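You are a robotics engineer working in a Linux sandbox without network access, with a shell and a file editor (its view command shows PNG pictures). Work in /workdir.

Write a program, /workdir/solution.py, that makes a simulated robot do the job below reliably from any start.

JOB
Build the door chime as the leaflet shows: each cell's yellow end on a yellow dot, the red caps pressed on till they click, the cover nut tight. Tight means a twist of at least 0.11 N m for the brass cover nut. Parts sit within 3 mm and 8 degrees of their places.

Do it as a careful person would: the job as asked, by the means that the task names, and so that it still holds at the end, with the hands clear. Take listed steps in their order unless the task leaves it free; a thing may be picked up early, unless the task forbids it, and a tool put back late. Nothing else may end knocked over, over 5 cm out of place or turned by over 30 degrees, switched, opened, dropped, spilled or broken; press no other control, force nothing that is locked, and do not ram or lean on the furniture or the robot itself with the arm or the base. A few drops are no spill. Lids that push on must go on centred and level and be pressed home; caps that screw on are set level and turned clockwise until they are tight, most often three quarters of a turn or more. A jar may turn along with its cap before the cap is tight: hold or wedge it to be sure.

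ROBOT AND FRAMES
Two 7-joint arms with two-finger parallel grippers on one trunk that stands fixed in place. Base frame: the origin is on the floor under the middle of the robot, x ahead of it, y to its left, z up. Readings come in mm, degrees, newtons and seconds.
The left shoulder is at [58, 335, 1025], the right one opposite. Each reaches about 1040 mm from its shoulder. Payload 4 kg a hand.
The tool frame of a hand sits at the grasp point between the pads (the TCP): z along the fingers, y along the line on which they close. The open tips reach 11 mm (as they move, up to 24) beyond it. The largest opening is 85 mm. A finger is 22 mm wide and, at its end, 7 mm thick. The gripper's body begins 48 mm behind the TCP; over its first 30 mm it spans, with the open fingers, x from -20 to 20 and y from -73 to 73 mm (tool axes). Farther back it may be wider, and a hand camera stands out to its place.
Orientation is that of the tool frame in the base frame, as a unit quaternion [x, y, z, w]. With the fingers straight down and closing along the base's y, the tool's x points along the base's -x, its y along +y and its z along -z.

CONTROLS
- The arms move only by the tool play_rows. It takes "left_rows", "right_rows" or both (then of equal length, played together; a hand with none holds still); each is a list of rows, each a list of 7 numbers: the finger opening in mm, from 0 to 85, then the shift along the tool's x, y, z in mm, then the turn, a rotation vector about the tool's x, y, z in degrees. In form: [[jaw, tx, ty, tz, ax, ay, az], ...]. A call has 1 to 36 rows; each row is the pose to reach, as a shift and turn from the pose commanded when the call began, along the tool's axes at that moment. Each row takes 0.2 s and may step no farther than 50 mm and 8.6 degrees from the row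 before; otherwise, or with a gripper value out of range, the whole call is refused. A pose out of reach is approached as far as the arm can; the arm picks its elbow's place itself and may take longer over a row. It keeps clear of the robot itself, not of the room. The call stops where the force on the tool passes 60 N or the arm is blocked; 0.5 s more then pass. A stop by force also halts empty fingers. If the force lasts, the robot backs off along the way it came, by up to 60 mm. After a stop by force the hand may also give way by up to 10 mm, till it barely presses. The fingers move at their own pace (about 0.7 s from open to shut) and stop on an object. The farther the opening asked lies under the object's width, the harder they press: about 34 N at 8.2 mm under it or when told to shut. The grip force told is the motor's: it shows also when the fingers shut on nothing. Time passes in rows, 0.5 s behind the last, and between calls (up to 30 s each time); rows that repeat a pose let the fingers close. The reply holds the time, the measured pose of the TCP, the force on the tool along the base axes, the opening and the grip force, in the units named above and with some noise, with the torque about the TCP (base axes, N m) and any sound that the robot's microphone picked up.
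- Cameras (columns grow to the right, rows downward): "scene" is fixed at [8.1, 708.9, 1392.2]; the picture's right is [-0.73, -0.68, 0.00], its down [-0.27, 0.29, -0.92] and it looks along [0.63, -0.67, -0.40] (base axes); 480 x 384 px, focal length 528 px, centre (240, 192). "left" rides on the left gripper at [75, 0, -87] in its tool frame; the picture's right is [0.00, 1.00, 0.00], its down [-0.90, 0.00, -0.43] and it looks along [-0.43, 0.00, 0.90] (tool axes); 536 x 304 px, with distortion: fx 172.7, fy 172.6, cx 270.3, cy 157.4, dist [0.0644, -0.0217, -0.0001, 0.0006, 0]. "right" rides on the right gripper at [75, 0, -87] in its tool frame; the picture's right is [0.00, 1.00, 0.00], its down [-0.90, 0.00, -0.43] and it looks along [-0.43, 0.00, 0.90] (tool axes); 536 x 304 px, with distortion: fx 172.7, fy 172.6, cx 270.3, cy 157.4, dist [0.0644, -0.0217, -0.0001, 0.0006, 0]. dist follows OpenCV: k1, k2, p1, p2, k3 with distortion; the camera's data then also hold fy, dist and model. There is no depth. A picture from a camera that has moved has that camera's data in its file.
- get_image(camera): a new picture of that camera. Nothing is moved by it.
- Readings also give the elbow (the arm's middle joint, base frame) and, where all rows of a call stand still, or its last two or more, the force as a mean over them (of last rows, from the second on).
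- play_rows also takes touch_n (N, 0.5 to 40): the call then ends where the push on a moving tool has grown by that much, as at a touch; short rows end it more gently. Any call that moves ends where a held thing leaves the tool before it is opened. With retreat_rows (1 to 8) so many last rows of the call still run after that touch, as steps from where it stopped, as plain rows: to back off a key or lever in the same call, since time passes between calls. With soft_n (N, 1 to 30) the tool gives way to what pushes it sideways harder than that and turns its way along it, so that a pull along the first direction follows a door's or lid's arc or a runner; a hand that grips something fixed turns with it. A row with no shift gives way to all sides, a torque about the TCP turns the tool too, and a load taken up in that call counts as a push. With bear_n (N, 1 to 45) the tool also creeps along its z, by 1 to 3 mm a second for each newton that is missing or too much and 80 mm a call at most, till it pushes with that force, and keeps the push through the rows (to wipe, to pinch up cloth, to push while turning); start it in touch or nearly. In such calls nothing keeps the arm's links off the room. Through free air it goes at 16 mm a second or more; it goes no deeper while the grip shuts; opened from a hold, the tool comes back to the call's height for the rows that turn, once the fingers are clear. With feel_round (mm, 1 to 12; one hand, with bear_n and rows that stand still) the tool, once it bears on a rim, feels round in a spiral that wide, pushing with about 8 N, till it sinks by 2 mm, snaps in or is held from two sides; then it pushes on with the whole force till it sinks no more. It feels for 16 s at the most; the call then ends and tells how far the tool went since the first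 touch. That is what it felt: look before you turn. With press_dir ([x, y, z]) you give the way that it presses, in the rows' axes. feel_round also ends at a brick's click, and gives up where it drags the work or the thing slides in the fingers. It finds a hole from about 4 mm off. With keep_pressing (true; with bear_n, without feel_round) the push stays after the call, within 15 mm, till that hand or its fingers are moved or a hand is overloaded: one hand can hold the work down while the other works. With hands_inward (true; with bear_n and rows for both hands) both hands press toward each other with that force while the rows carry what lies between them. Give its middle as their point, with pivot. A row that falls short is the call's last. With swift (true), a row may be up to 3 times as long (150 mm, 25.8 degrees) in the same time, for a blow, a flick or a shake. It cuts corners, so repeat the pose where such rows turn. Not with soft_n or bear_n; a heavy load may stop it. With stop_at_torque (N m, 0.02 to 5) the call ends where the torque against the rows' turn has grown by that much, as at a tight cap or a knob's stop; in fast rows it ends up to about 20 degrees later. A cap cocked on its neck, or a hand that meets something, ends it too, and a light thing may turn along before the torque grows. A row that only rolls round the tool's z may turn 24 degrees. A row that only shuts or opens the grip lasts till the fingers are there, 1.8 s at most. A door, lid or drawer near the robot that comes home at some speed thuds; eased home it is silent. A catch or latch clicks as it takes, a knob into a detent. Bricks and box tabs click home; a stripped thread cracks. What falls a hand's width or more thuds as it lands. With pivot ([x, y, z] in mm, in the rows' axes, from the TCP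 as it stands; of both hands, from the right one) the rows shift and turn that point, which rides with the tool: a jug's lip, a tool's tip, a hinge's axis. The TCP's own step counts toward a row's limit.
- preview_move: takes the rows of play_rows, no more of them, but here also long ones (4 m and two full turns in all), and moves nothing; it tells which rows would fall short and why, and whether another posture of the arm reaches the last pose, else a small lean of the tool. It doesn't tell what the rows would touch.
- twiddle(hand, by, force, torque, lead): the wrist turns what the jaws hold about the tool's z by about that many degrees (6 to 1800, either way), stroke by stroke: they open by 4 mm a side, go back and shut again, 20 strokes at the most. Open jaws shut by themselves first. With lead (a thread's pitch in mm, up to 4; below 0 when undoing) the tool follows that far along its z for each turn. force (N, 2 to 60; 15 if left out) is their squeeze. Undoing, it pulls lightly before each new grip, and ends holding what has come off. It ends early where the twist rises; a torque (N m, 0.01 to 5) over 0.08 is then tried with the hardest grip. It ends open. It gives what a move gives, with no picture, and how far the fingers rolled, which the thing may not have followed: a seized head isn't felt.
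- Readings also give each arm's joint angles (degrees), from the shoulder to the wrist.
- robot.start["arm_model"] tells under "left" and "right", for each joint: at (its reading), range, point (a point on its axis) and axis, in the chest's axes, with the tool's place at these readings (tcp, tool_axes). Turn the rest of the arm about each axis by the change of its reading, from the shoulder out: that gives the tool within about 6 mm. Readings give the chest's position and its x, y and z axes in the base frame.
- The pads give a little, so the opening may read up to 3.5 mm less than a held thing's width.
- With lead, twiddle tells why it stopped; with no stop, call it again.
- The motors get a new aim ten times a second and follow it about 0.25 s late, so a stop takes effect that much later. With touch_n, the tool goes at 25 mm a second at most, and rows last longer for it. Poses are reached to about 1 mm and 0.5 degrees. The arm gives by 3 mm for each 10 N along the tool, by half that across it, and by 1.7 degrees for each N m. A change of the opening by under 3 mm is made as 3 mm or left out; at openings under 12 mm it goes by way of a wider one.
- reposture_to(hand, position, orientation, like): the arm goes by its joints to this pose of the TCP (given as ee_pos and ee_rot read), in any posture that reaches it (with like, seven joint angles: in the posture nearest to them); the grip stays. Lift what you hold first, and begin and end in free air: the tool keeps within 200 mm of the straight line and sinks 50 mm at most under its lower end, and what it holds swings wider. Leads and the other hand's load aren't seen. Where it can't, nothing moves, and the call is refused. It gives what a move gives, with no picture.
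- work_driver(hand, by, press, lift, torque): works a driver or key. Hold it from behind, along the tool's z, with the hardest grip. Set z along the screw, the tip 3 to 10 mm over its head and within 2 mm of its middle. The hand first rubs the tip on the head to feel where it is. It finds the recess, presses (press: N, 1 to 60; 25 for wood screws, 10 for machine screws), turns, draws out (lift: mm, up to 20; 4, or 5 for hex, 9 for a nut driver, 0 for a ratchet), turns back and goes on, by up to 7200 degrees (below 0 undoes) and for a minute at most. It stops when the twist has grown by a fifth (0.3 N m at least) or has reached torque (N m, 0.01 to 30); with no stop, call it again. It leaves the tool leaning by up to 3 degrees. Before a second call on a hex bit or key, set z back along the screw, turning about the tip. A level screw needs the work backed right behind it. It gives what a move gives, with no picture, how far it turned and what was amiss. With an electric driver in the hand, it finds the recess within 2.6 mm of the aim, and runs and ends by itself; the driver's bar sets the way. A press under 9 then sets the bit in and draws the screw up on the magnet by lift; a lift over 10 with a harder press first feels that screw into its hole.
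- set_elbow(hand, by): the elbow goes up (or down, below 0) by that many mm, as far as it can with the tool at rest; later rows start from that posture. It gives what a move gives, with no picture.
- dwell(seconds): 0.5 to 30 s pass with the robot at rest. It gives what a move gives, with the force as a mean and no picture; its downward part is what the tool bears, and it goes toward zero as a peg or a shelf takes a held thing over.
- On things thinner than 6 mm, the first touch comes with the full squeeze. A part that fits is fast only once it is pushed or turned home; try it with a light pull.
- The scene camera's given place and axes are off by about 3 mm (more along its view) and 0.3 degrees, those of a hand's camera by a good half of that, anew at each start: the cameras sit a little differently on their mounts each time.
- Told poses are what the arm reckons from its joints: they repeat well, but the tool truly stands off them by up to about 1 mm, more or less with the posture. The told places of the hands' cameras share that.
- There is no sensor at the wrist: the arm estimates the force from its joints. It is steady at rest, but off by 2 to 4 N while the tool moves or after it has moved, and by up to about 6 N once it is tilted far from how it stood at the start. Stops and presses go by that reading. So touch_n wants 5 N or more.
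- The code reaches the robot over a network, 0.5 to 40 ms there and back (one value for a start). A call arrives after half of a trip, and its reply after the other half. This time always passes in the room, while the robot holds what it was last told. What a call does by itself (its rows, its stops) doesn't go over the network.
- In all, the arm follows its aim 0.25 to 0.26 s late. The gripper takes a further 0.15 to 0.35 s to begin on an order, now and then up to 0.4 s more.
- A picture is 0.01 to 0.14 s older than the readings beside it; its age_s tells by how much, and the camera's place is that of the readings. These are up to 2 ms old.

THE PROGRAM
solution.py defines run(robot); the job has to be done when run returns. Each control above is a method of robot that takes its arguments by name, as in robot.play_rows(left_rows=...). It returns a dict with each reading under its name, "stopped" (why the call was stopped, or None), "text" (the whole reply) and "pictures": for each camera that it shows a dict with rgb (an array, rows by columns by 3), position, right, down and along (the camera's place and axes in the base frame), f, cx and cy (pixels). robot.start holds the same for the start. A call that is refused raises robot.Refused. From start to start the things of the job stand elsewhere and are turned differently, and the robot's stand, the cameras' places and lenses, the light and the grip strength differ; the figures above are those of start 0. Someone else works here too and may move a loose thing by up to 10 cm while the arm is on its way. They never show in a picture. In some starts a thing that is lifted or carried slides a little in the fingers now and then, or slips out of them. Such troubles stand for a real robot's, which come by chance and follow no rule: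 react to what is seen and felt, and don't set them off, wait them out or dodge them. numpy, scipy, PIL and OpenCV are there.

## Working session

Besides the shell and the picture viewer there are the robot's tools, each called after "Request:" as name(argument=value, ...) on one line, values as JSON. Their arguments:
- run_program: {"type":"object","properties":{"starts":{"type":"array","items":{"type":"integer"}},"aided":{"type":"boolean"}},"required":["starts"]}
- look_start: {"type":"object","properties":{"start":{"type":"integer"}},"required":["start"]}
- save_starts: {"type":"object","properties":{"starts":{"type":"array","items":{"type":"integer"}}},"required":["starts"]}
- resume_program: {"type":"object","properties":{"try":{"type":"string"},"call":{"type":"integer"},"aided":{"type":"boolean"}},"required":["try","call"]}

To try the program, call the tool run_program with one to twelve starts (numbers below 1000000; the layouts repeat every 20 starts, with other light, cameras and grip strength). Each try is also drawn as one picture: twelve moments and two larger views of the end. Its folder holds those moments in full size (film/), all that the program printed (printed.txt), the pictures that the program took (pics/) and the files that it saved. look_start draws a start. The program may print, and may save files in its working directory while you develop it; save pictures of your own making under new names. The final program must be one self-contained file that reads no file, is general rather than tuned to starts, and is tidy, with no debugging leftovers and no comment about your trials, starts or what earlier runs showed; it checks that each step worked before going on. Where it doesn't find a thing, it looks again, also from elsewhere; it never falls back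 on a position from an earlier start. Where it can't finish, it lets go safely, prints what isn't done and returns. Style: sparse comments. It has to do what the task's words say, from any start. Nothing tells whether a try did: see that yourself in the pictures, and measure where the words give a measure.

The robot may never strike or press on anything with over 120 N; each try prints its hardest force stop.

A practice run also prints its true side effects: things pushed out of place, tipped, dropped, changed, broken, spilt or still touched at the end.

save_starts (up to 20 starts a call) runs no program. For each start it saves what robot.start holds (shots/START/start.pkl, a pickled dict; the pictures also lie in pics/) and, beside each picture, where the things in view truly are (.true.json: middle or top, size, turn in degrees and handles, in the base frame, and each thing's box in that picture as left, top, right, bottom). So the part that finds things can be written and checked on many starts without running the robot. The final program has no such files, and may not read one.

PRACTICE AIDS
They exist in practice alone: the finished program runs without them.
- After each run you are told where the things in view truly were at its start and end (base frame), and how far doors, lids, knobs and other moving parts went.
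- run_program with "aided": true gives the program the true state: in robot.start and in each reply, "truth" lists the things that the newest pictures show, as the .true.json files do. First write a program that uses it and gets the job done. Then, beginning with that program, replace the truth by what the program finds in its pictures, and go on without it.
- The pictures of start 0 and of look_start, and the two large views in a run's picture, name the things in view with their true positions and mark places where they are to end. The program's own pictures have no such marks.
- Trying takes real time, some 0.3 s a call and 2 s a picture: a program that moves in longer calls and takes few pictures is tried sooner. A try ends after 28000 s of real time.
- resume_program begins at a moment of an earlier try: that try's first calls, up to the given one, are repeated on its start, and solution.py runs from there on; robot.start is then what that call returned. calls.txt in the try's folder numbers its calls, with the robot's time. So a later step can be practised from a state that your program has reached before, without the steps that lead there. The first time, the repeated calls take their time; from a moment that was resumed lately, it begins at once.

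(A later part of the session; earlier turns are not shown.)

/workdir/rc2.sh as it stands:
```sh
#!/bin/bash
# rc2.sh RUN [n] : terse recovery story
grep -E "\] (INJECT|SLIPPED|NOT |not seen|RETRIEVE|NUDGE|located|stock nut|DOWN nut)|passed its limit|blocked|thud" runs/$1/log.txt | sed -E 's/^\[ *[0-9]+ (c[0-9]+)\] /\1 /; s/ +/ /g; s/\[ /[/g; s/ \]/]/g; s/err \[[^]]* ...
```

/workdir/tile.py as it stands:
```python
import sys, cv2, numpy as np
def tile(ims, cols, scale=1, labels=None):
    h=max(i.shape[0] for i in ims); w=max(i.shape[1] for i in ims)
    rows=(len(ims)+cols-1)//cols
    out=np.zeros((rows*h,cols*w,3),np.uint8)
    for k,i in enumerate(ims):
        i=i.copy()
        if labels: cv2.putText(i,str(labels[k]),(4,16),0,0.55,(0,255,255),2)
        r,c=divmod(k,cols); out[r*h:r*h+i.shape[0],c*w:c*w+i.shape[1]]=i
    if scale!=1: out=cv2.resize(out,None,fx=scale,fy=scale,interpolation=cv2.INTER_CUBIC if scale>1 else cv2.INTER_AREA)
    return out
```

Request:
run_program(starts=[18,19,21,22,23,26,27,30,38,39], aided=true)

```text
start 18: the program ran to its end; ended at 810 s after 424 calls; force stops 0; side effects: none; picture: runs/038_start18/film.png
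truly, at the start (base frame, mm): rubber grommet middle [400.0, 13.0, 910.0], turned -87.0 degrees; green chime cell middle [527.0, 177.0, 917.0], turned -92.0 degrees; rubber grommet middle [394.0, 144.0, 910.0], turned 92.0 degrees; green chime cell middle [525.0, 132.0, 917.0], turned -92.0 degrees; rubber grommet middle [458.0, 105.0, 910.0], turned 32.0 degrees; green chime cell middle [524.0, 87.0, 917.0], turned -92.0 degrees; rubber grommet middle [412.0, 85.0, 910.0], turned 66.0 degrees; green chime cell middle [523.0, 42.0, 917.0], turned -92.0 degrees; long tone bar middle [486.0, -401.0, 919.0], turned -102.0 degrees; short tone bar middle [436.0, -391.0, 919.0], turned -102.0 degrees; blue cell clamp middle [389.0, -381.0, 921.0], turned -102.0 degrees; striker coil middle [567.0, -345.0, 920.0], turned 0.0 degrees; brown chime cover middle [673.0, -381.0, 930.0], turned -95.0 degrees; red push cap middle [415.0, 178.0, 911.0], turned -149.0 degrees; red push cap middle [456.0, 139.0, 911.0], turned -8.0 degrees; red push cap middle [374.0, -182.0, 911.0], turned -1.0 degrees
truly, at the end (base frame, mm): rubber grommet middle [485.0, -103.0, 922.0], turned -90.0 degrees; green chime cell middle [473.0, -117.0, 923.0], turned -90.0 degrees; rubber grommet middle [394.0, 144.0, 910.0], turned 92.0 degrees; green chime cell middle [474.0, -89.0, 923.0], turned 90.0 degrees; rubber grommet middle [518.0, -76.0, 924.0], turned 32.0 degrees; green chime cell middle [474.0, -145.0, 923.0], turned 90.0 degrees; rubber grommet middle [519.0, -189.0, 924.0], turned 67.0 degrees; green chime cell middle [473.0, -61.0, 923.0], turned -90.0 degrees; long tone bar middle [486.0, -401.0, 919.0], turned -102.0 degrees; short tone bar middle [436.0, -391.0, 919.0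], turned -102.0 degrees; blue cell clamp middle [473.0, -103.0, 935.0], turned -90.0 degrees; striker coil middle [475.0, -223.0, 928.0], turned -90.0 degrees; brown chime cover middle [673.0, -381.0, 930.0], turned -95.0 degrees; red push cap middle [456.0, 139.0, 911.0], turned -8.0 degrees; red push cap middle [374.0, -182.0, 911.0], turned -1.0 degrees; brass cover nut middle [545.0, -280.0, 912.0], turned 14.0 degrees
Stopped: a grommet lies where it cannot be got at. Not done: fit 1 x cover, fit 1 x long bar, fit 1 x short bar, fit 4 x cap, fit 2 x grommet, fit 1 x nut, tighten the nut.

start 19: the program ran to its end; ended at 1231 s after 648 calls; force stops 0; side effects: none; picture: runs/038_start19/film.png
truly, at the start (base frame, mm): rubber grommet middle [447.0, 211.0, 910.0], turned -157.0 degrees; green chime cell middle [526.0, 318.0, 917.0], turned -90.0 degrees; rubber grommet middle [407.0, 197.0, 910.0], turned -7.0 degrees; green chime cell middle [526.0, 273.0, 917.0], turned -90.0 degrees; rubber grommet middle [450.0, 299.0, 910.0], turned -105.0 degrees; green chime cell middle [526.0, 228.0, 917.0], turned -90.0 degrees; rubber grommet middle [462.0, 179.0, 910.0], turned 79.0 degrees; green chime cell middle [526.0, 183.0, 917.0], turned -90.0 degrees; long tone bar middle [503.0, -235.0, 919.0], turned -90.0 degrees; short tone bar middle [452.0, -235.0, 919.0], turned -90.0 degrees; blue cell clamp middle [404.0, -235.0, 921.0], turned -90.0 degrees; striker coil middle [561.0, -152.0, 920.0], turned -153.0 degrees; brown chime cover middle [678.0, -224.0, 930.0], turned -95.0 degrees; red push cap middle [412.0, 279.0, 911.0], turned 134.0 degrees; red push cap middle [367.0, 59.0, 911.0], turned 57.0 degrees; red push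 cap middle [384.0, 146.0, 911.0], turned -10.0 degrees
truly, at the end (base frame, mm): green chime cell middle [472.0, 5.0, 923.0], turned 89.0 degrees; green chime cell middle [472.0, 33.0, 923.0], turned -91.0 degrees; green chime cell middle [473.0, 90.0, 923.0], turned -91.0 degrees; green chime cell middle [473.0, 61.0, 923.0], turned 89.0 degrees; long tone bar middle [517.0, 18.0, 931.0], turned -91.0 degrees; short tone bar middle [427.0, 18.0, 931.0], turned -90.0 degrees; blue cell clamp middle [472.0, 48.0, 935.0], turned -91.0 degrees; striker coil middle [471.0, -72.0, 928.0], turned 89.0 degrees; brown chime cover middle [471.0, 17.0, 938.0], turned -91.0 degrees; red push cap middle [427.0, 58.0, 939.0], turned 134.0 degrees; red push cap middle [517.0, 73.0, 939.0], turned 58.0 degrees; red push cap middle [516.0, -39.0, 939.0], turned -67.0 degrees; red push cap middle [426.0, -22.0, 939.0], turned -158.0 degrees; brass cover nut middle [471.0, -40.0, 959.0], turned -109.0 degrees; brass latch bolt middle [418.0, 440.0, 919.0], turned -90.0 degrees; bar rest middle [453.0, -235.0, 911.0], turned -90.0 degrees
The chime is built.

start 21: the program ran to its end; ended at 1349 s after 728 calls; force stops 0; side effects: none; picture: runs/038_start21/film.png
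truly, at the start (base frame, mm): rubber grommet middle [442.0, 126.0, 910.0], turned -56.0 degrees; green chime cell middle [519.0, 209.0, 917.0], turned -91.0 degrees; rubber grommet middle [368.0, 5.0, 910.0], turned -29.0 degrees; green chime cell middle [518.0, 164.0, 917.0], turned -91.0 degrees; rubber grommet middle [386.0, 96.0, 910.0], turned 101.0 degrees; green chime cell middle [518.0, 119.0, 917.0], turned -91.0 degrees; rubber grommet middle [379.0, 158.0, 910.0], turned 21.0 degrees; green chime cell middle [517.0, 74.0, 917.0], turned -91.0 degrees; long tone bar middle [496.0, -344.0, 919.0], turned -94.0 degrees; short tone bar middle [445.0, -341.0, 919.0], turned -94.0 degrees; blue cell clamp middle [397.0, -338.0, 921.0], turned -94.0 degrees; striker coil middle [559.0, -252.0, 920.0], turned 41.0 degrees; brown chime cover middle [683.0, -333.0, 930.0], turned -89.0 degrees; red push cap middle [384.0, -31.0, 911.0], turned -37.0 degrees; red push cap middle [486.0, 272.0, 911.0], turned -145.0 degrees; red push cap middle [457.0, 77.0, 911.0], turned -60.0 degrees
truly, at the end (base frame, mm): green chime cell middle [475.0, -69.0, 923.0], turned -90.0 degrees; green chime cell middle [474.0, -13.0, 923.0], turned -90.0 degrees; green chime cell middle [475.0, -40.0, 923.0], turned 90.0 degrees; green chime cell middle [475.0, -97.0, 923.0], turned 90.0 degrees; long tone bar middle [519.0, -84.0, 931.0], turned -90.0 degrees; short tone bar middle [429.0, -84.0, 931.0], turned -90.0 degrees; blue cell clamp middle [474.0, -55.0, 935.0], turned -90.0 degrees; striker coil middle [474.0, -174.0, 928.0], turned 90.0 degrees; brown chime cover middle [474.0, -85.0, 938.0], turned -90.0 degrees; red push cap middle [519.0, -28.0, 939.0], turned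 -36.0 degrees; red push cap middle [429.0, -125.0, 939.0], turned -149.0 degrees; red push cap middle [519.0, -140.0, 939.0], turned -60.0 degrees; red push cap middle [429.0, -45.0, 939.0], turned -142.0 degrees; brass cover nut middle [474.0, -142.0, 959.0], turned 132.0 degrees; brass latch bolt middle [418.0, 340.0, 919.0], turned -90.0 degrees; bar rest middle [446.0, -341.0, 911.0], turned -94.0 degrees
The chime is built.

start 22: the program ran to its end; ended at 1837 s after 923 calls; force stops 0; side effects: none; picture: runs/038_start22/film.png
truly, at the start (base frame, mm): rubber grommet middle [408.0, 123.0, 910.0], turned 49.0 degrees; green chime cell middle [476.0, 204.0, 917.0], turned -80.0 degrees; rubber grommet middle [441.0, 258.0, 910.0], turned 112.0 degrees; green chime cell middle [484.0, 159.0, 917.0], turned -80.0 degrees; rubber grommet middle [367.0, -54.0, 910.0], turned -108.0 degrees; green chime cell middle [492.0, 115.0, 917.0], turned -80.0 degrees; rubber grommet middle [384.0, -174.0, 910.0], turned -119.0 degrees; green chime cell middle [500.0, 71.0, 917.0], turned -80.0 degrees; long tone bar middle [517.0, -323.0, 919.0], turned -85.0 degrees; short tone bar middle [466.0, -327.0, 919.0], turned -85.0 degrees; blue cell clamp middle [418.0, -331.0, 921.0], turned -85.0 degrees; striker coil middle [569.0, -354.0, 920.0], turned -4.0 degrees; brown chime cover middle [676.0, -343.0, 930.0], turned -84.0 degrees; red push cap middle [574.0, 292.0, 911.0], turned -98.0 degrees; red push cap middle [387.0, 39.0, 911.0], turned -4.0 degrees; red push cap middle [409.0, 160.0, 911.0], turned 31.0 degrees
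truly, at the end (base frame, mm): green chime cell middle [472.0, -69.0, 923.0], turned -90.0 degrees; green chime cell middle [472.0, -97.0, 923.0], turned 90.0 degrees; green chime cell middle [472.0, -41.0, 923.0], turned 90.0 degrees; green chime cell middle [472.0, -13.0, 923.0], turned -90.0 degrees; long tone bar middle [517.0, -84.0, 931.0], turned -90.0 degrees; short tone bar middle [426.0, -84.0, 931.0], turned -90.0 degrees; blue cell clamp middle [472.0, -54.0, 935.0], turned -90.0 degrees; striker coil middle [472.0, -175.0, 928.0], turned 90.0 degrees; brown chime cover middle [472.0, -85.0, 938.0], turned -90.0 degrees; red push cap middle [427.0, -124.0, 939.0], turned -7.0 degrees; red push cap middle [517.0, -28.0, 939.0], turned -4.0 degrees; red push cap middle [517.0, -140.0, 939.0], turned 31.0 degrees; red push cap middle [427.0, -44.0, 939.0], turned -20.0 degrees; brass cover nut middle [472.0, -142.0, 959.0], turned -171.0 degrees; brass latch bolt middle [418.0, 340.0, 919.0], turned -90.0 degrees; steel thumb nut middle [418.0, 399.0, 912.0], turned -90.0 degrees
The chime is built.

start 23: the program ran to its end; ended at 1522 s after 795 calls; force stops 0; side effects: none; picture: runs/038_start23/film.png
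truly, at the start (base frame, mm): rubber grommet middle [369.0, 26.0, 910.0], turned -118.0 degrees; green chime cell middle [526.0, 217.0, 917.0], turned -90.0 degrees; rubber grommet middle [442.0, 216.0, 910.0], turned -164.0 degrees; green chime cell middle [526.0, 172.0, 917.0], turned -90.0 degrees; rubber grommet middle [484.0, 272.0, 910.0], turned -141.0 degrees; green chime cell middle [526.0, 127.0, 917.0], turned -90.0 degrees; rubber grommet middle [384.0, 75.0, 910.0], turned -35.0 degrees; green chime cell middle [526.0, 82.0, 917.0], turned -90.0 degrees; long tone bar middle [489.0, -328.0, 919.0], turned -97.0 degrees; short tone bar middle [438.0, -322.0, 919.0], turned -97.0 degrees; blue cell clamp middle [390.0, -317.0, 921.0], turned -97.0 degrees; striker coil middle [559.0, -274.0, 920.0], turned 98.0 degrees; brown chime cover middle [674.0, -335.0, 930.0], turned -89.0 degrees; red push cap middle [415.0, 154.0, 911.0], turned 124.0 degrees; red push cap middle [382.0, 144.0, 911.0], turned 11.0 degrees; red push cap middle [427.0, 69.0, 911.0], turned -139.0 degrees
truly, at the end (base frame, mm): green chime cell middle [475.0, -64.0, 923.0], turned -91.0 degrees; green chime cell middle [475.0, -8.0, 923.0], turned -90.0 degrees; green chime cell middle [475.0, -92.0, 923.0], turned 89.0 degrees; green chime cell middle [475.0, -36.0, 924.0], turned 90.0 degrees; long tone bar middle [519.0, -80.0, 931.0], turned -91.0 degrees; short tone bar middle [430.0, -80.0, 931.0], turned -91.0 degrees; blue cell clamp middle [474.0, -50.0, 935.0], turned -90.0 degrees; striker coil middle [474.0, -170.0, 928.0], turned 90.0 degrees; brown chime cover middle [475.0, -80.0, 938.0], turned -90.0 degrees; red push cap middle [429.0, -120.0, 939.0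], turned 123.0 degrees; red push cap middle [430.0, -40.0, 939.0], turned 12.0 degrees; red push cap middle [519.0, -136.0, 939.0], turned -140.0 degrees; red push cap middle [520.0, -24.0, 939.0], turned 51.0 degrees; brass cover nut middle [474.0, -138.0, 959.0], turned 174.0 degrees; brass latch bolt middle [418.0, 340.0, 919.0], turned -90.0 degrees; steel thumb nut middle [418.0, 399.0, 912.0], turned -90.0 degrees
The chime is built.

start 26: the program ran to its end; ended at 1307 s after 681 calls; force stops 0; side effects: none; picture: runs/038_start26/film.png
truly, at the start (base frame, mm): rubber grommet middle [325.0, 128.0, 910.0], turned 131.0 degrees; green chime cell middle [453.0, 317.0, 917.0], turned -84.0 degrees; rubber grommet middle [333.0, -96.0, 910.0], turned -36.0 degrees; green chime cell middle [458.0, 272.0, 917.0], turned -84.0 degrees; green chime cell middle [463.0, 227.0, 917.0], turned -84.0 degrees; rubber grommet middle [344.0, 342.0, 910.0], turned 20.0 degrees; green chime cell middle [468.0, 183.0, 917.0], turned -84.0 degrees; long tone bar middle [477.0, -242.0, 919.0], turned -88.0 degrees; short tone bar middle [426.0, -244.0, 919.0], turned -88.0 degrees; blue cell clamp middle [378.0, -246.0, 921.0], turned -88.0 degrees; striker coil middle [520.0, -225.0, 920.0], turned 0.0 degrees; brown chime cover middle [620.0, -217.0, 930.0], turned -86.0 degrees; red push cap middle [358.0, 408.0, 911.0], turned -149.0 degrees; red push cap middle [342.0, 184.0, 911.0], turned 159.0 degrees; red push cap middle [429.0, 378.0, 911.0], turned 84.0 degrees; red push cap middle [398.0, 246.0, 911.0], turned -175.0 degrees
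truly, at the end (base frame, mm): green chime cell middle [426.0, 5.0, 923.0], turned 90.0 degrees; green chime cell middle [425.0, 33.0, 923.0], turned -90.0 degrees; green chime cell middle [425.0, 89.0, 923.0], turned -90.0 degrees; green chime cell middle [426.0, 61.0, 923.0], turned 90.0 degrees; long tone bar middle [470.0, 18.0, 931.0], turned -90.0 degrees; short tone bar middle [380.0, 18.0, 931.0], turned -90.0 degrees; blue cell clamp middle [425.0, 48.0, 935.0], turned -90.0 degrees; striker coil middle [426.0, -72.0, 928.0], turned 90.0 degrees; brown chime cover middle [425.0, 18.0, 938.0], turned -90.0 degrees; red push cap middle [380.0, 57.0, 939.0], turned -108.0 degrees; red push cap middle [471.0, -38.0, 939.0], turned 158.0 degrees; red push cap middle [381.0, -23.0, 939.0], turned 55.0 degrees; red push cap middle [470.0, 74.0, 939.0], turned -168.0 degrees; brass cover nut middle [426.0, -40.0, 959.0], turned -21.0 degrees; brass latch bolt middle [368.0, 440.0, 919.0], turned -90.0 degrees; black lock cover middle [453.0, 490.0, 920.0], turned -90.0 degrees
The chime is built.

start 27: the program ran to its end; ended at 967 s after 506 calls; force stops 0; side effects: none; picture: runs/038_start27/film.png
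truly, at the start (base frame, mm): rubber grommet middle [680.0, 399.0, 910.0], turned 91.0 degrees; green chime cell middle [576.0, 317.0, 917.0], turned -90.0 degrees; rubber grommet middle [609.0, 371.0, 910.0], turned 14.0 degrees; green chime cell middle [576.0, 272.0, 917.0], turned -90.0 degrees; rubber grommet middle [428.0, 1.0, 910.0], turned 174.0 degrees; green chime cell middle [576.0, 227.0, 917.0], turned -90.0 degrees; rubber grommet middle [527.0, 368.0, 910.0], turned -160.0 degrees; green chime cell middle [576.0, 182.0, 917.0], turned -90.0 degrees; long tone bar middle [543.0, -215.0, 919.0], turned -96.0 degrees; short tone bar middle [492.0, -210.0, 919.0], turned -96.0 degrees; blue cell clamp middle [444.0, -206.0, 921.0], turned -96.0 degrees; striker coil middle [600.0, -275.0, 920.0], turned -5.0 degrees; brown chime cover middle [733.0, -225.0, 930.0], turned -90.0 degrees; red push cap middle [507.0, 244.0, 911.0], turned 133.0 degrees; red push cap middle [437.0, 285.0, 911.0], turned 131.0 degrees; red push cap middle [620.0, 429.0, 911.0], turned 155.0 degrees
truly, at the end (base frame, mm): green chime cell middle [523.0, 3.0, 923.0], turned 90.0 degrees; green chime cell middle [523.0, 31.0, 923.0], turned -90.0 degrees; green chime cell middle [523.0, 59.0, 924.0], turned 91.0 degrees; green chime cell middle [522.0, 87.0, 923.0], turned -90.0 degrees; long tone bar middle [567.0, 16.0, 931.0], turned -90.0 degrees; short tone bar middle [477.0, 16.0, 931.0], turned -90.0 degrees; blue cell clamp middle [522.0, 46.0, 935.0], turned -90.0 degrees; striker coil middle [522.0, -75.0, 928.0], turned 90.0 degrees; brown chime cover middle [522.0, 15.0, 938.0], turned -90.0 degrees; red push cap middle [567.0, -40.0, 939.0], turned 133.0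 degrees; red push cap middle [477.0, 55.0, 939.0], turned 116.0 degrees; red push cap middle [477.0, -25.0, 939.0], turned 125.0 degrees; red push cap middle [567.0, 72.0, 939.0], turned -20.0 degrees; brass cover nut middle [522.0, -42.0, 959.0], turned -162.0 degrees; brass latch bolt middle [468.0, 440.0, 919.0], turned -90.0 degrees; steel thumb nut middle [468.0, 499.0, 912.0], turned -90.0 degrees
The chime is built.

start 30: the program ran to its end; ended at 1033 s after 558 calls; force stops 0; side effects: none; picture: runs/038_start30/film.png
truly, at the start (base frame, mm): rubber grommet middle [500.0, 172.0, 910.0], turned 26.0 degrees; green chime cell middle [564.0, 295.0, 917.0], turned -86.0 degrees; rubber grommet middle [660.0, 356.0, 910.0], turned -59.0 degrees; green chime cell middle [567.0, 250.0, 917.0], turned -86.0 degrees; rubber grommet middle [452.0, 318.0, 910.0], turned -78.0 degrees; green chime cell middle [571.0, 205.0, 917.0], turned -86.0 degrees; rubber grommet middle [507.0, 307.0, 910.0], turned 108.0 degrees; green chime cell middle [574.0, 160.0, 917.0], turned -86.0 degrees; long tone bar middle [547.0, -270.0, 919.0], turned -86.0 degrees; short tone bar middle [496.0, -274.0, 919.0], turned -86.0 degrees; blue cell clamp middle [448.0, -277.0, 921.0], turned -86.0 degrees; striker coil middle [619.0, -249.0, 920.0], turned 35.0 degrees; brown chime cover middle [733.0, -275.0, 930.0], turned -90.0 degrees; red push cap middle [484.0, 266.0, 911.0], turned 41.0 degrees; red push cap middle [426.0, 67.0, 911.0], turned 76.0 degrees; red push cap middle [652.0, 314.0, 911.0], turned -161.0 degrees
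truly, at the end (base frame, mm): green chime cell middle [524.0, -42.0, 923.0], turned 90.0 degrees; rubber grommet middle [478.0, 11.0, 924.0], turned 47.0 degrees; green chime cell middle [524.0, 15.0, 923.0], turned -90.0 degrees; rubber grommet middle [568.0, 27.0, 924.0], turned -111.0 degrees; green chime cell middle [524.0, -14.0, 923.0], turned 90.0 degrees; rubber grommet middle [568.0, -85.0, 924.0], turned 97.0 degrees; green chime cell middle [523.0, 42.0, 923.0], turned -90.0 degrees; long tone bar middle [547.0, -270.0, 919.0], turned -86.0 degrees; short tone bar middle [496.0, -274.0, 919.0], turned -86.0 degrees; blue cell clamp middle [523.0, 1.0, 935.0], turned -90.0 degrees; striker coil middle [524.0, -120.0, 928.0], turned 90.0 degrees; brown chime cover middle [733.0, -275.0, 930.0], turned -90.0 degrees; red push cap middle [484.0, 266.0, 911.0], turned 41.0 degrees; red push cap middle [426.0, 67.0, 911.0], turned 76.0 degrees; red push cap middle [652.0, 314.0, 911.0], turned -161.0 degrees; red push cap middle [434.0, 211.0, 911.0], turned -156.0 degrees
Stopped: no grommet was found. Not done: fit 1 x cover, fit 1 x long bar, fit 1 x short bar, fit 4 x cap, fit 1 x grommet, fit 1 x nut, tighten the nut.

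start 38: the program ran to its end; ended at 1564 s after 814 calls; force stops 0; side effects: none; picture: runs/038_start38/film.png
truly, at the start (base frame, mm): rubber grommet middle [400.0, 13.0, 910.0], turned -87.0 degrees; green chime cell middle [526.0, 177.0, 917.0], turned -92.0 degrees; rubber grommet middle [394.0, 144.0, 910.0], turned 92.0 degrees; green chime cell middle [525.0, 132.0, 917.0], turned -92.0 degrees; rubber grommet middle [458.0, 105.0, 910.0], turned 32.0 degrees; green chime cell middle [524.0, 87.0, 917.0], turned -92.0 degrees; rubber grommet middle [412.0, 85.0, 910.0], turned 66.0 degrees; green chime cell middle [523.0, 42.0, 917.0], turned -92.0 degrees; long tone bar middle [486.0, -401.0, 919.0], turned -102.0 degrees; short tone bar middle [436.0, -391.0, 919.0], turned -102.0 degrees; blue cell clamp middle [389.0, -381.0, 921.0], turned -102.0 degrees; striker coil middle [567.0, -345.0, 920.0], turned 1.0 degrees; brown chime cover middle [673.0, -381.0, 930.0], turned -95.0 degrees; red push cap middle [415.0, 179.0, 911.0], turned -149.0 degrees; red push cap middle [456.0, 139.0, 911.0], turned -8.0 degrees; red push cap middle [374.0, -182.0, 911.0], turned -1.0 degrees
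truly, at the end (base frame, mm): green chime cell middle [473.0, -144.0, 923.0], turned 89.0 degrees; green chime cell middle [472.0, -115.0, 923.0], turned -91.0 degrees; green chime cell middle [473.0, -88.0, 923.0], turned 90.0 degrees; green chime cell middle [473.0, -60.0, 923.0], turned -90.0 degrees; long tone bar middle [517.0, -131.0, 931.0], turned -91.0 degrees; short tone bar middle [427.0, -130.0, 931.0], turned -90.0 degrees; blue cell clamp middle [472.0, -101.0, 935.0], turned -90.0 degrees; striker coil middle [471.0, -221.0, 928.0], turned -91.0 degrees; brown chime cover middle [472.0, -132.0, 938.0], turned -90.0 degrees; red push cap middle [427.0, -91.0, 939.0], turned -150.0 degrees; red push cap middle [517.0, -188.0, 939.0], turned -9.0 degrees; red push cap middle [517.0, -76.0, 939.0], turned -2.0 degrees; red push cap middle [427.0, -171.0, 939.0], turned -107.0 degrees; brass cover nut middle [472.0, -189.0, 959.0], turned 18.0 degrees; brass latch bolt middle [418.0, 290.0, 919.0], turned -90.0 degrees; steel thumb nut middle [418.0, 349.0, 912.0], turned -90.0 degrees
The chime is built.

start 39: the program ran to its end; ended at 1524 s after 816 calls; force stops 1, the hardest at 60 N; side effects: none; picture: runs/038_start39/film.png
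truly, at the start (base frame, mm): rubber grommet middle [447.0, 211.0, 910.0], turned -157.0 degrees; green chime cell middle [526.0, 317.0, 917.0], turned -90.0 degrees; rubber grommet middle [407.0, 197.0, 910.0], turned -7.0 degrees; green chime cell middle [526.0, 272.0, 917.0], turned -90.0 degrees; rubber grommet middle [450.0, 298.0, 910.0], turned -105.0 degrees; green chime cell middle [526.0, 227.0, 917.0], turned -90.0 degrees; rubber grommet middle [462.0, 179.0, 910.0], turned 79.0 degrees; green chime cell middle [526.0, 182.0, 917.0], turned -90.0 degrees; long tone bar middle [503.0, -235.0, 919.0], turned -90.0 degrees; short tone bar middle [452.0, -235.0, 919.0], turned -90.0 degrees; blue cell clamp middle [404.0, -235.0, 921.0], turned -90.0 degrees; striker coil middle [561.0, -152.0, 920.0], turned -153.0 degrees; brown chime cover middle [678.0, -224.0, 930.0], turned -95.0 degrees; red push cap middle [412.0, 278.0, 911.0], turned 134.0 degrees; red push cap middle [367.0, 59.0, 911.0], turned 57.0 degrees; red push cap middle [384.0, 146.0, 911.0], turned -10.0 degrees
truly, at the end (base frame, mm): green chime cell middle [473.0, 4.0, 923.0], turned 90.0 degrees; green chime cell middle [472.0, 32.0, 923.0], turned -90.0 degrees; green chime cell middle [473.0, 60.0, 923.0], turned -90.0 degrees; green chime cell middle [473.0, 88.0, 923.0], turned -90.0 degrees; long tone bar middle [518.0, 16.0, 931.0], turned -90.0 degrees; short tone bar middle [427.0, 16.0, 931.0], turned -90.0 degrees; blue cell clamp middle [472.0, 46.0, 935.0], turned -90.0 degrees; striker coil middle [472.0, -74.0, 928.0], turned -90.0 degrees; brown chime cover middle [472.0, 16.0, 938.0], turned -90.0 degrees; red push cap middle [427.0, -24.0, 939.0], turned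 115.0 degrees; red push cap middle [517.0, 72.0, 939.0], turned 134.0 degrees; red push cap middle [517.0, -40.0, 939.0], turned -55.0 degrees; red push cap middle [427.0, 56.0, 939.0], turned -162.0 degrees; brass cover nut middle [472.0, -42.0, 959.0], turned -158.0 degrees; brass latch bolt middle [418.0, 440.0, 919.0], turned -90.0 degrees; bar rest middle [454.0, -235.0, 911.0], turned -90.0 degrees
The chime is built.
```

```bash
cd /workdir; for s in 18 30; do ./rc2.sh 038_start$s 40 | tail -2 | cut -c1-900; done; grep -B3 "passed its limit" runs/038_start39/log.txt | sed -E 's/ +/ /g; s/err \[[^]]*\] //' | cut -c1-260; for s in 30 39; do grep -m1 "offer clamp" runs/038_start$s/log.txt;  grep -m1 "offer coil" runs/038_start$s/log.txt; done
```

```text
c50 stock nut [([545, -279], [1.0, 1.0])]|c231 
INJ grommet [-36 11 75]|c240 loc 0.26 0.43 34 [484 -103 922] 90|c240 R 272 w14 t9.0 tip73|c254 loc 0.25 0.49 38 [484 -103 921] 88|c254 R 369 w14 t4.5 tip73|c254 NUDGE 3226 [-21 15 46 0. 0. -0.45] [0.16 20. 0.]|c269 loc 0.3 0.37 29 [486 -102 923] 90|c269 R 375 w14 t6.0 tip73|c283 loc 0.23 0.47 37 [485 -102 922] 91|c283 R 381 w14 t4.5 tip73|c283 NUDGE 3162 [-22 15 47 0. 0. -0.5] [0.17 20. 0.]|c296 loc 0.27 0.49 38 [485 -102 923] 89|c296 R 265 w14 t9.0 tip73|c310 loc 0.22 0.47 37 [485 -103 922] 89|c310 R 364 w10 t9.0 tip0.0|c310 NUDGE 3199 [-21 15 46 0. 0. -0.41] [0.14 20. 0.]|c323 loc 0.28 0.4 31 [484 -103 922] 88|c323 R 275 w14 t9.0 tip73|c337 loc 0.21 0.45 35 [485 -103 922] 90|c337 R 369 w14 t4.5 tip73|c337 NUDGE 3200 [-22 15 46 0. 0. -0.45] [0.16 20. 0.]|c350 loc 0.27 0.42 33 [485 -104 922] 88|c350 R 286 w14 t9.0 tip73|c364 loc 0.23 0.44 34 [485 -103 922] 90|c364 R 353 w10 t9.0 tip0.0|c
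INJ cell [-96 43 77]|c146 loc 0.49 0.87 167 [565 53 919] 0.71|c154 loc 0.51 0.89 174 [565 53 920] 0.2|c154 R 11 w14 t6.5 tip0.0|c172 loc 0.49 0.95 186 [469 115 912] 0.11|c273 loc 0.43 1.0 76 [500 172 910] 0.29|c300 
INJ grommet [-67 19 77]|c309 loc 0.11 0.51 41 [535 -27 924] 88|c379 loc 0.15 0.2 20 [380 -27 937] 0.5|c379 loc 0.13 0.0 0 [322 -9.91 912] 0.0|c379 loc 0.15 0.0 0 [324 11 913] 0.0|c379 loc 0.15 0.0 0 [323 35 913] 0.0|c387 loc 0.17 0.22 23 [382 99 940] 90|c387 loc 0.12 0.16 15 [388 116 979] 89|c387 loc 0.16 0.08 7 [389 90 982] 90|c387 loc 0.13 0.06 4 [331 192 921] 89|c395 loc 0.14 0.07 4 [331 -235 930] 90|c395 loc 0.14 0.06 4 [326. -211 919] 89|c395 loc 0.11 0.1 5 [320 -192 919] 90|c395 loc 0.1 0.17 17 [382 -158 949] 91|c405 loc 0.15 0.33 25 [553 412 928] 89|c405 loc 0.1 0.17 14 [553 366 944] 91|c415 loc 0.12 0.18 15 [406 -326 947] 90|c444 loc 0.15 0.24 22 [379 -88 930] 89|c444 loc 0.12 0.22 17 [388 -77 993] 0.72|c452 loc 0.19 0.19 15 [369 37 925] 0.18|c452 loc 0.16 0.2 20 [386 62 986] 91|c452 loc 0.14 0.33 27 [510 0.05 923] 91|c452 loc 0.13 0.47 37 [510 27 927] 89|c461 loc 0.14 0.11 7 [31
[ 238 c76] release 40.54 19.53 [-226.82 -49.4 34.09] 32.35 0.14 82.09
[ 238 c76] PUT BACK
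[ 244 c77] l at [-228.99 -49.48 53.8 ] yaw 18 tilt 0.4 F [ 1.7 -0. 1.1] gap 12.3 34.4 j 17 15 5 107 -2 59 150 spl -4 
[ 248 c78] l at [-228.39 -48.08 38.2 ] yaw 18 tilt 0.3 F [0.6 0.5 4.2] gap 0.0 19.7 j 17 16 4 109 -2 55 150 spl -4 {'touch_n': 7} stopped in row 9 (left hand): the force on the tool passed its limit at 60 N (the readings are from after the stop); the commanded
[ 565 c227]   view 50 right offer clamp
[ 608 c246]   view 52 right offer coil
[ 565 c226]   view 54 right offer clamp
[ 766 c306]   view 73 right offer coil
```

```bash
cd /workdir && cat build.sh && cat t6.py && ls runs | tail -30 && wc -l src/*.py
```

```text
#!/bin/bash
# ./build.sh [final] [extra.py]
cd /workdir
if [ "$1" = final ]; then cat src/a_*.py src/b_*.py src/c_*.py src/d_*.py | grep -v '#D$' | sed -E 's/^    (.*)  #F$/\1/' > solution.py
else cat src/a_*.py src/b_*.py src/c_*.py src/d_*.py src/z_debug.py $@ > solution.py; fi
python3 -m py_compile solution.py && wc -l solution.py
import glob,pickle,time,sys
for f in sorted(glob.glob('src/[abcd]_*.py')): exec(compile(open(f).read(),f,'exec'))
from tile import tile
np.set_printoptions(precision=2,suppress=True,linewidth=200)
def log(*a): print(*a)
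def load(run,n,mount=None):
    d=pickle.load(open(sorted(glob.glob(f'runs/{run}*'),key=len)[0]+f'/v{n:03d}.pkl','rb')); p=d['picture']; p['rgb']=cv2.imdecode(np.frombuffer(p['rgb'],np.uint8),1)
    v=View(p,d['mount'] if mount is None else mount,d['tool'],d['gap'],d['wood']); v.d=d; v.n=n; v.C=d['chime']; return v
def draw(v,items=(),sc=2,reach=1.5,mask=True):
    im=cv2.resize(v.rgb[...,::-1].astype(np.uint8),None,fx=sc,fy=sc,interpolation=cv2.INTER_CUBIC)
    if mask:
        cs,_=cv2.findContours(cv2.resize(v.clear,None,fx=sc,fy=sc,interpolation=cv2.INTER_NEAREST),cv2.RETR_LIST,cv2.CHAIN_APPROX_NONE); cv2.drawContours(im,cs,-1,(255,0,255),1)
    for shape,T in items:
        p,n,ed,w=find_edges(v,shape,T,reach); uv=v.project(apply(T,p))
        for a,b,k in zip(uv,ed,w):
            ok=np.linalg.norm(a-b)<.7 and k>.2
            cv2.circle(im,tuple(np.round((a+.5)*sc-.5).astype(int)),1 if sc>2 else 0,(0,255,0) if ok else (0,0,255),-1)
    return np.ascontiguousarray(im[::-1,::-1])
if __name__=='__main__':
    run=sys.argv[1]; sc=float(sys.argv[2]); cols=int(sys.argv[3]); ns=[int(a) for a in sys.argv[4:]]
    cv2.imwrite('mine/o.png',tile([draw(load(run,n),sc=sc,mask=False) for n in ns],cols,1,ns))
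033_start65
033_start66
033_start67
034_start68
034_start69
034_start70
034_start71
034_start72
034_start73
034_start74
034_start75
034_start76
034_start77
034_start78
034_start79
035_start74
035_start78
035_start79
036_start78
037_start78
038_start18
038_start19
038_start21
038_start22
038_start23
038_start26
038_start27
038_start30
038_start38
038_start39
  292 src/a_vision.py
  346 src/b_parts.py
  194 src/c_hand.py
  824 src/d_job.py
   47 src/z_debug.py
 1703 total
```

```bash
cd /workdir && python3 t6.py 038_start30 1.4 2 50 52 && cp mine/o.png mine/o30.png; python3 t6.py 038_start39 1.4 2 54 73 && cp mine/o.png mine/o39.png
```

```text
(no output)
```

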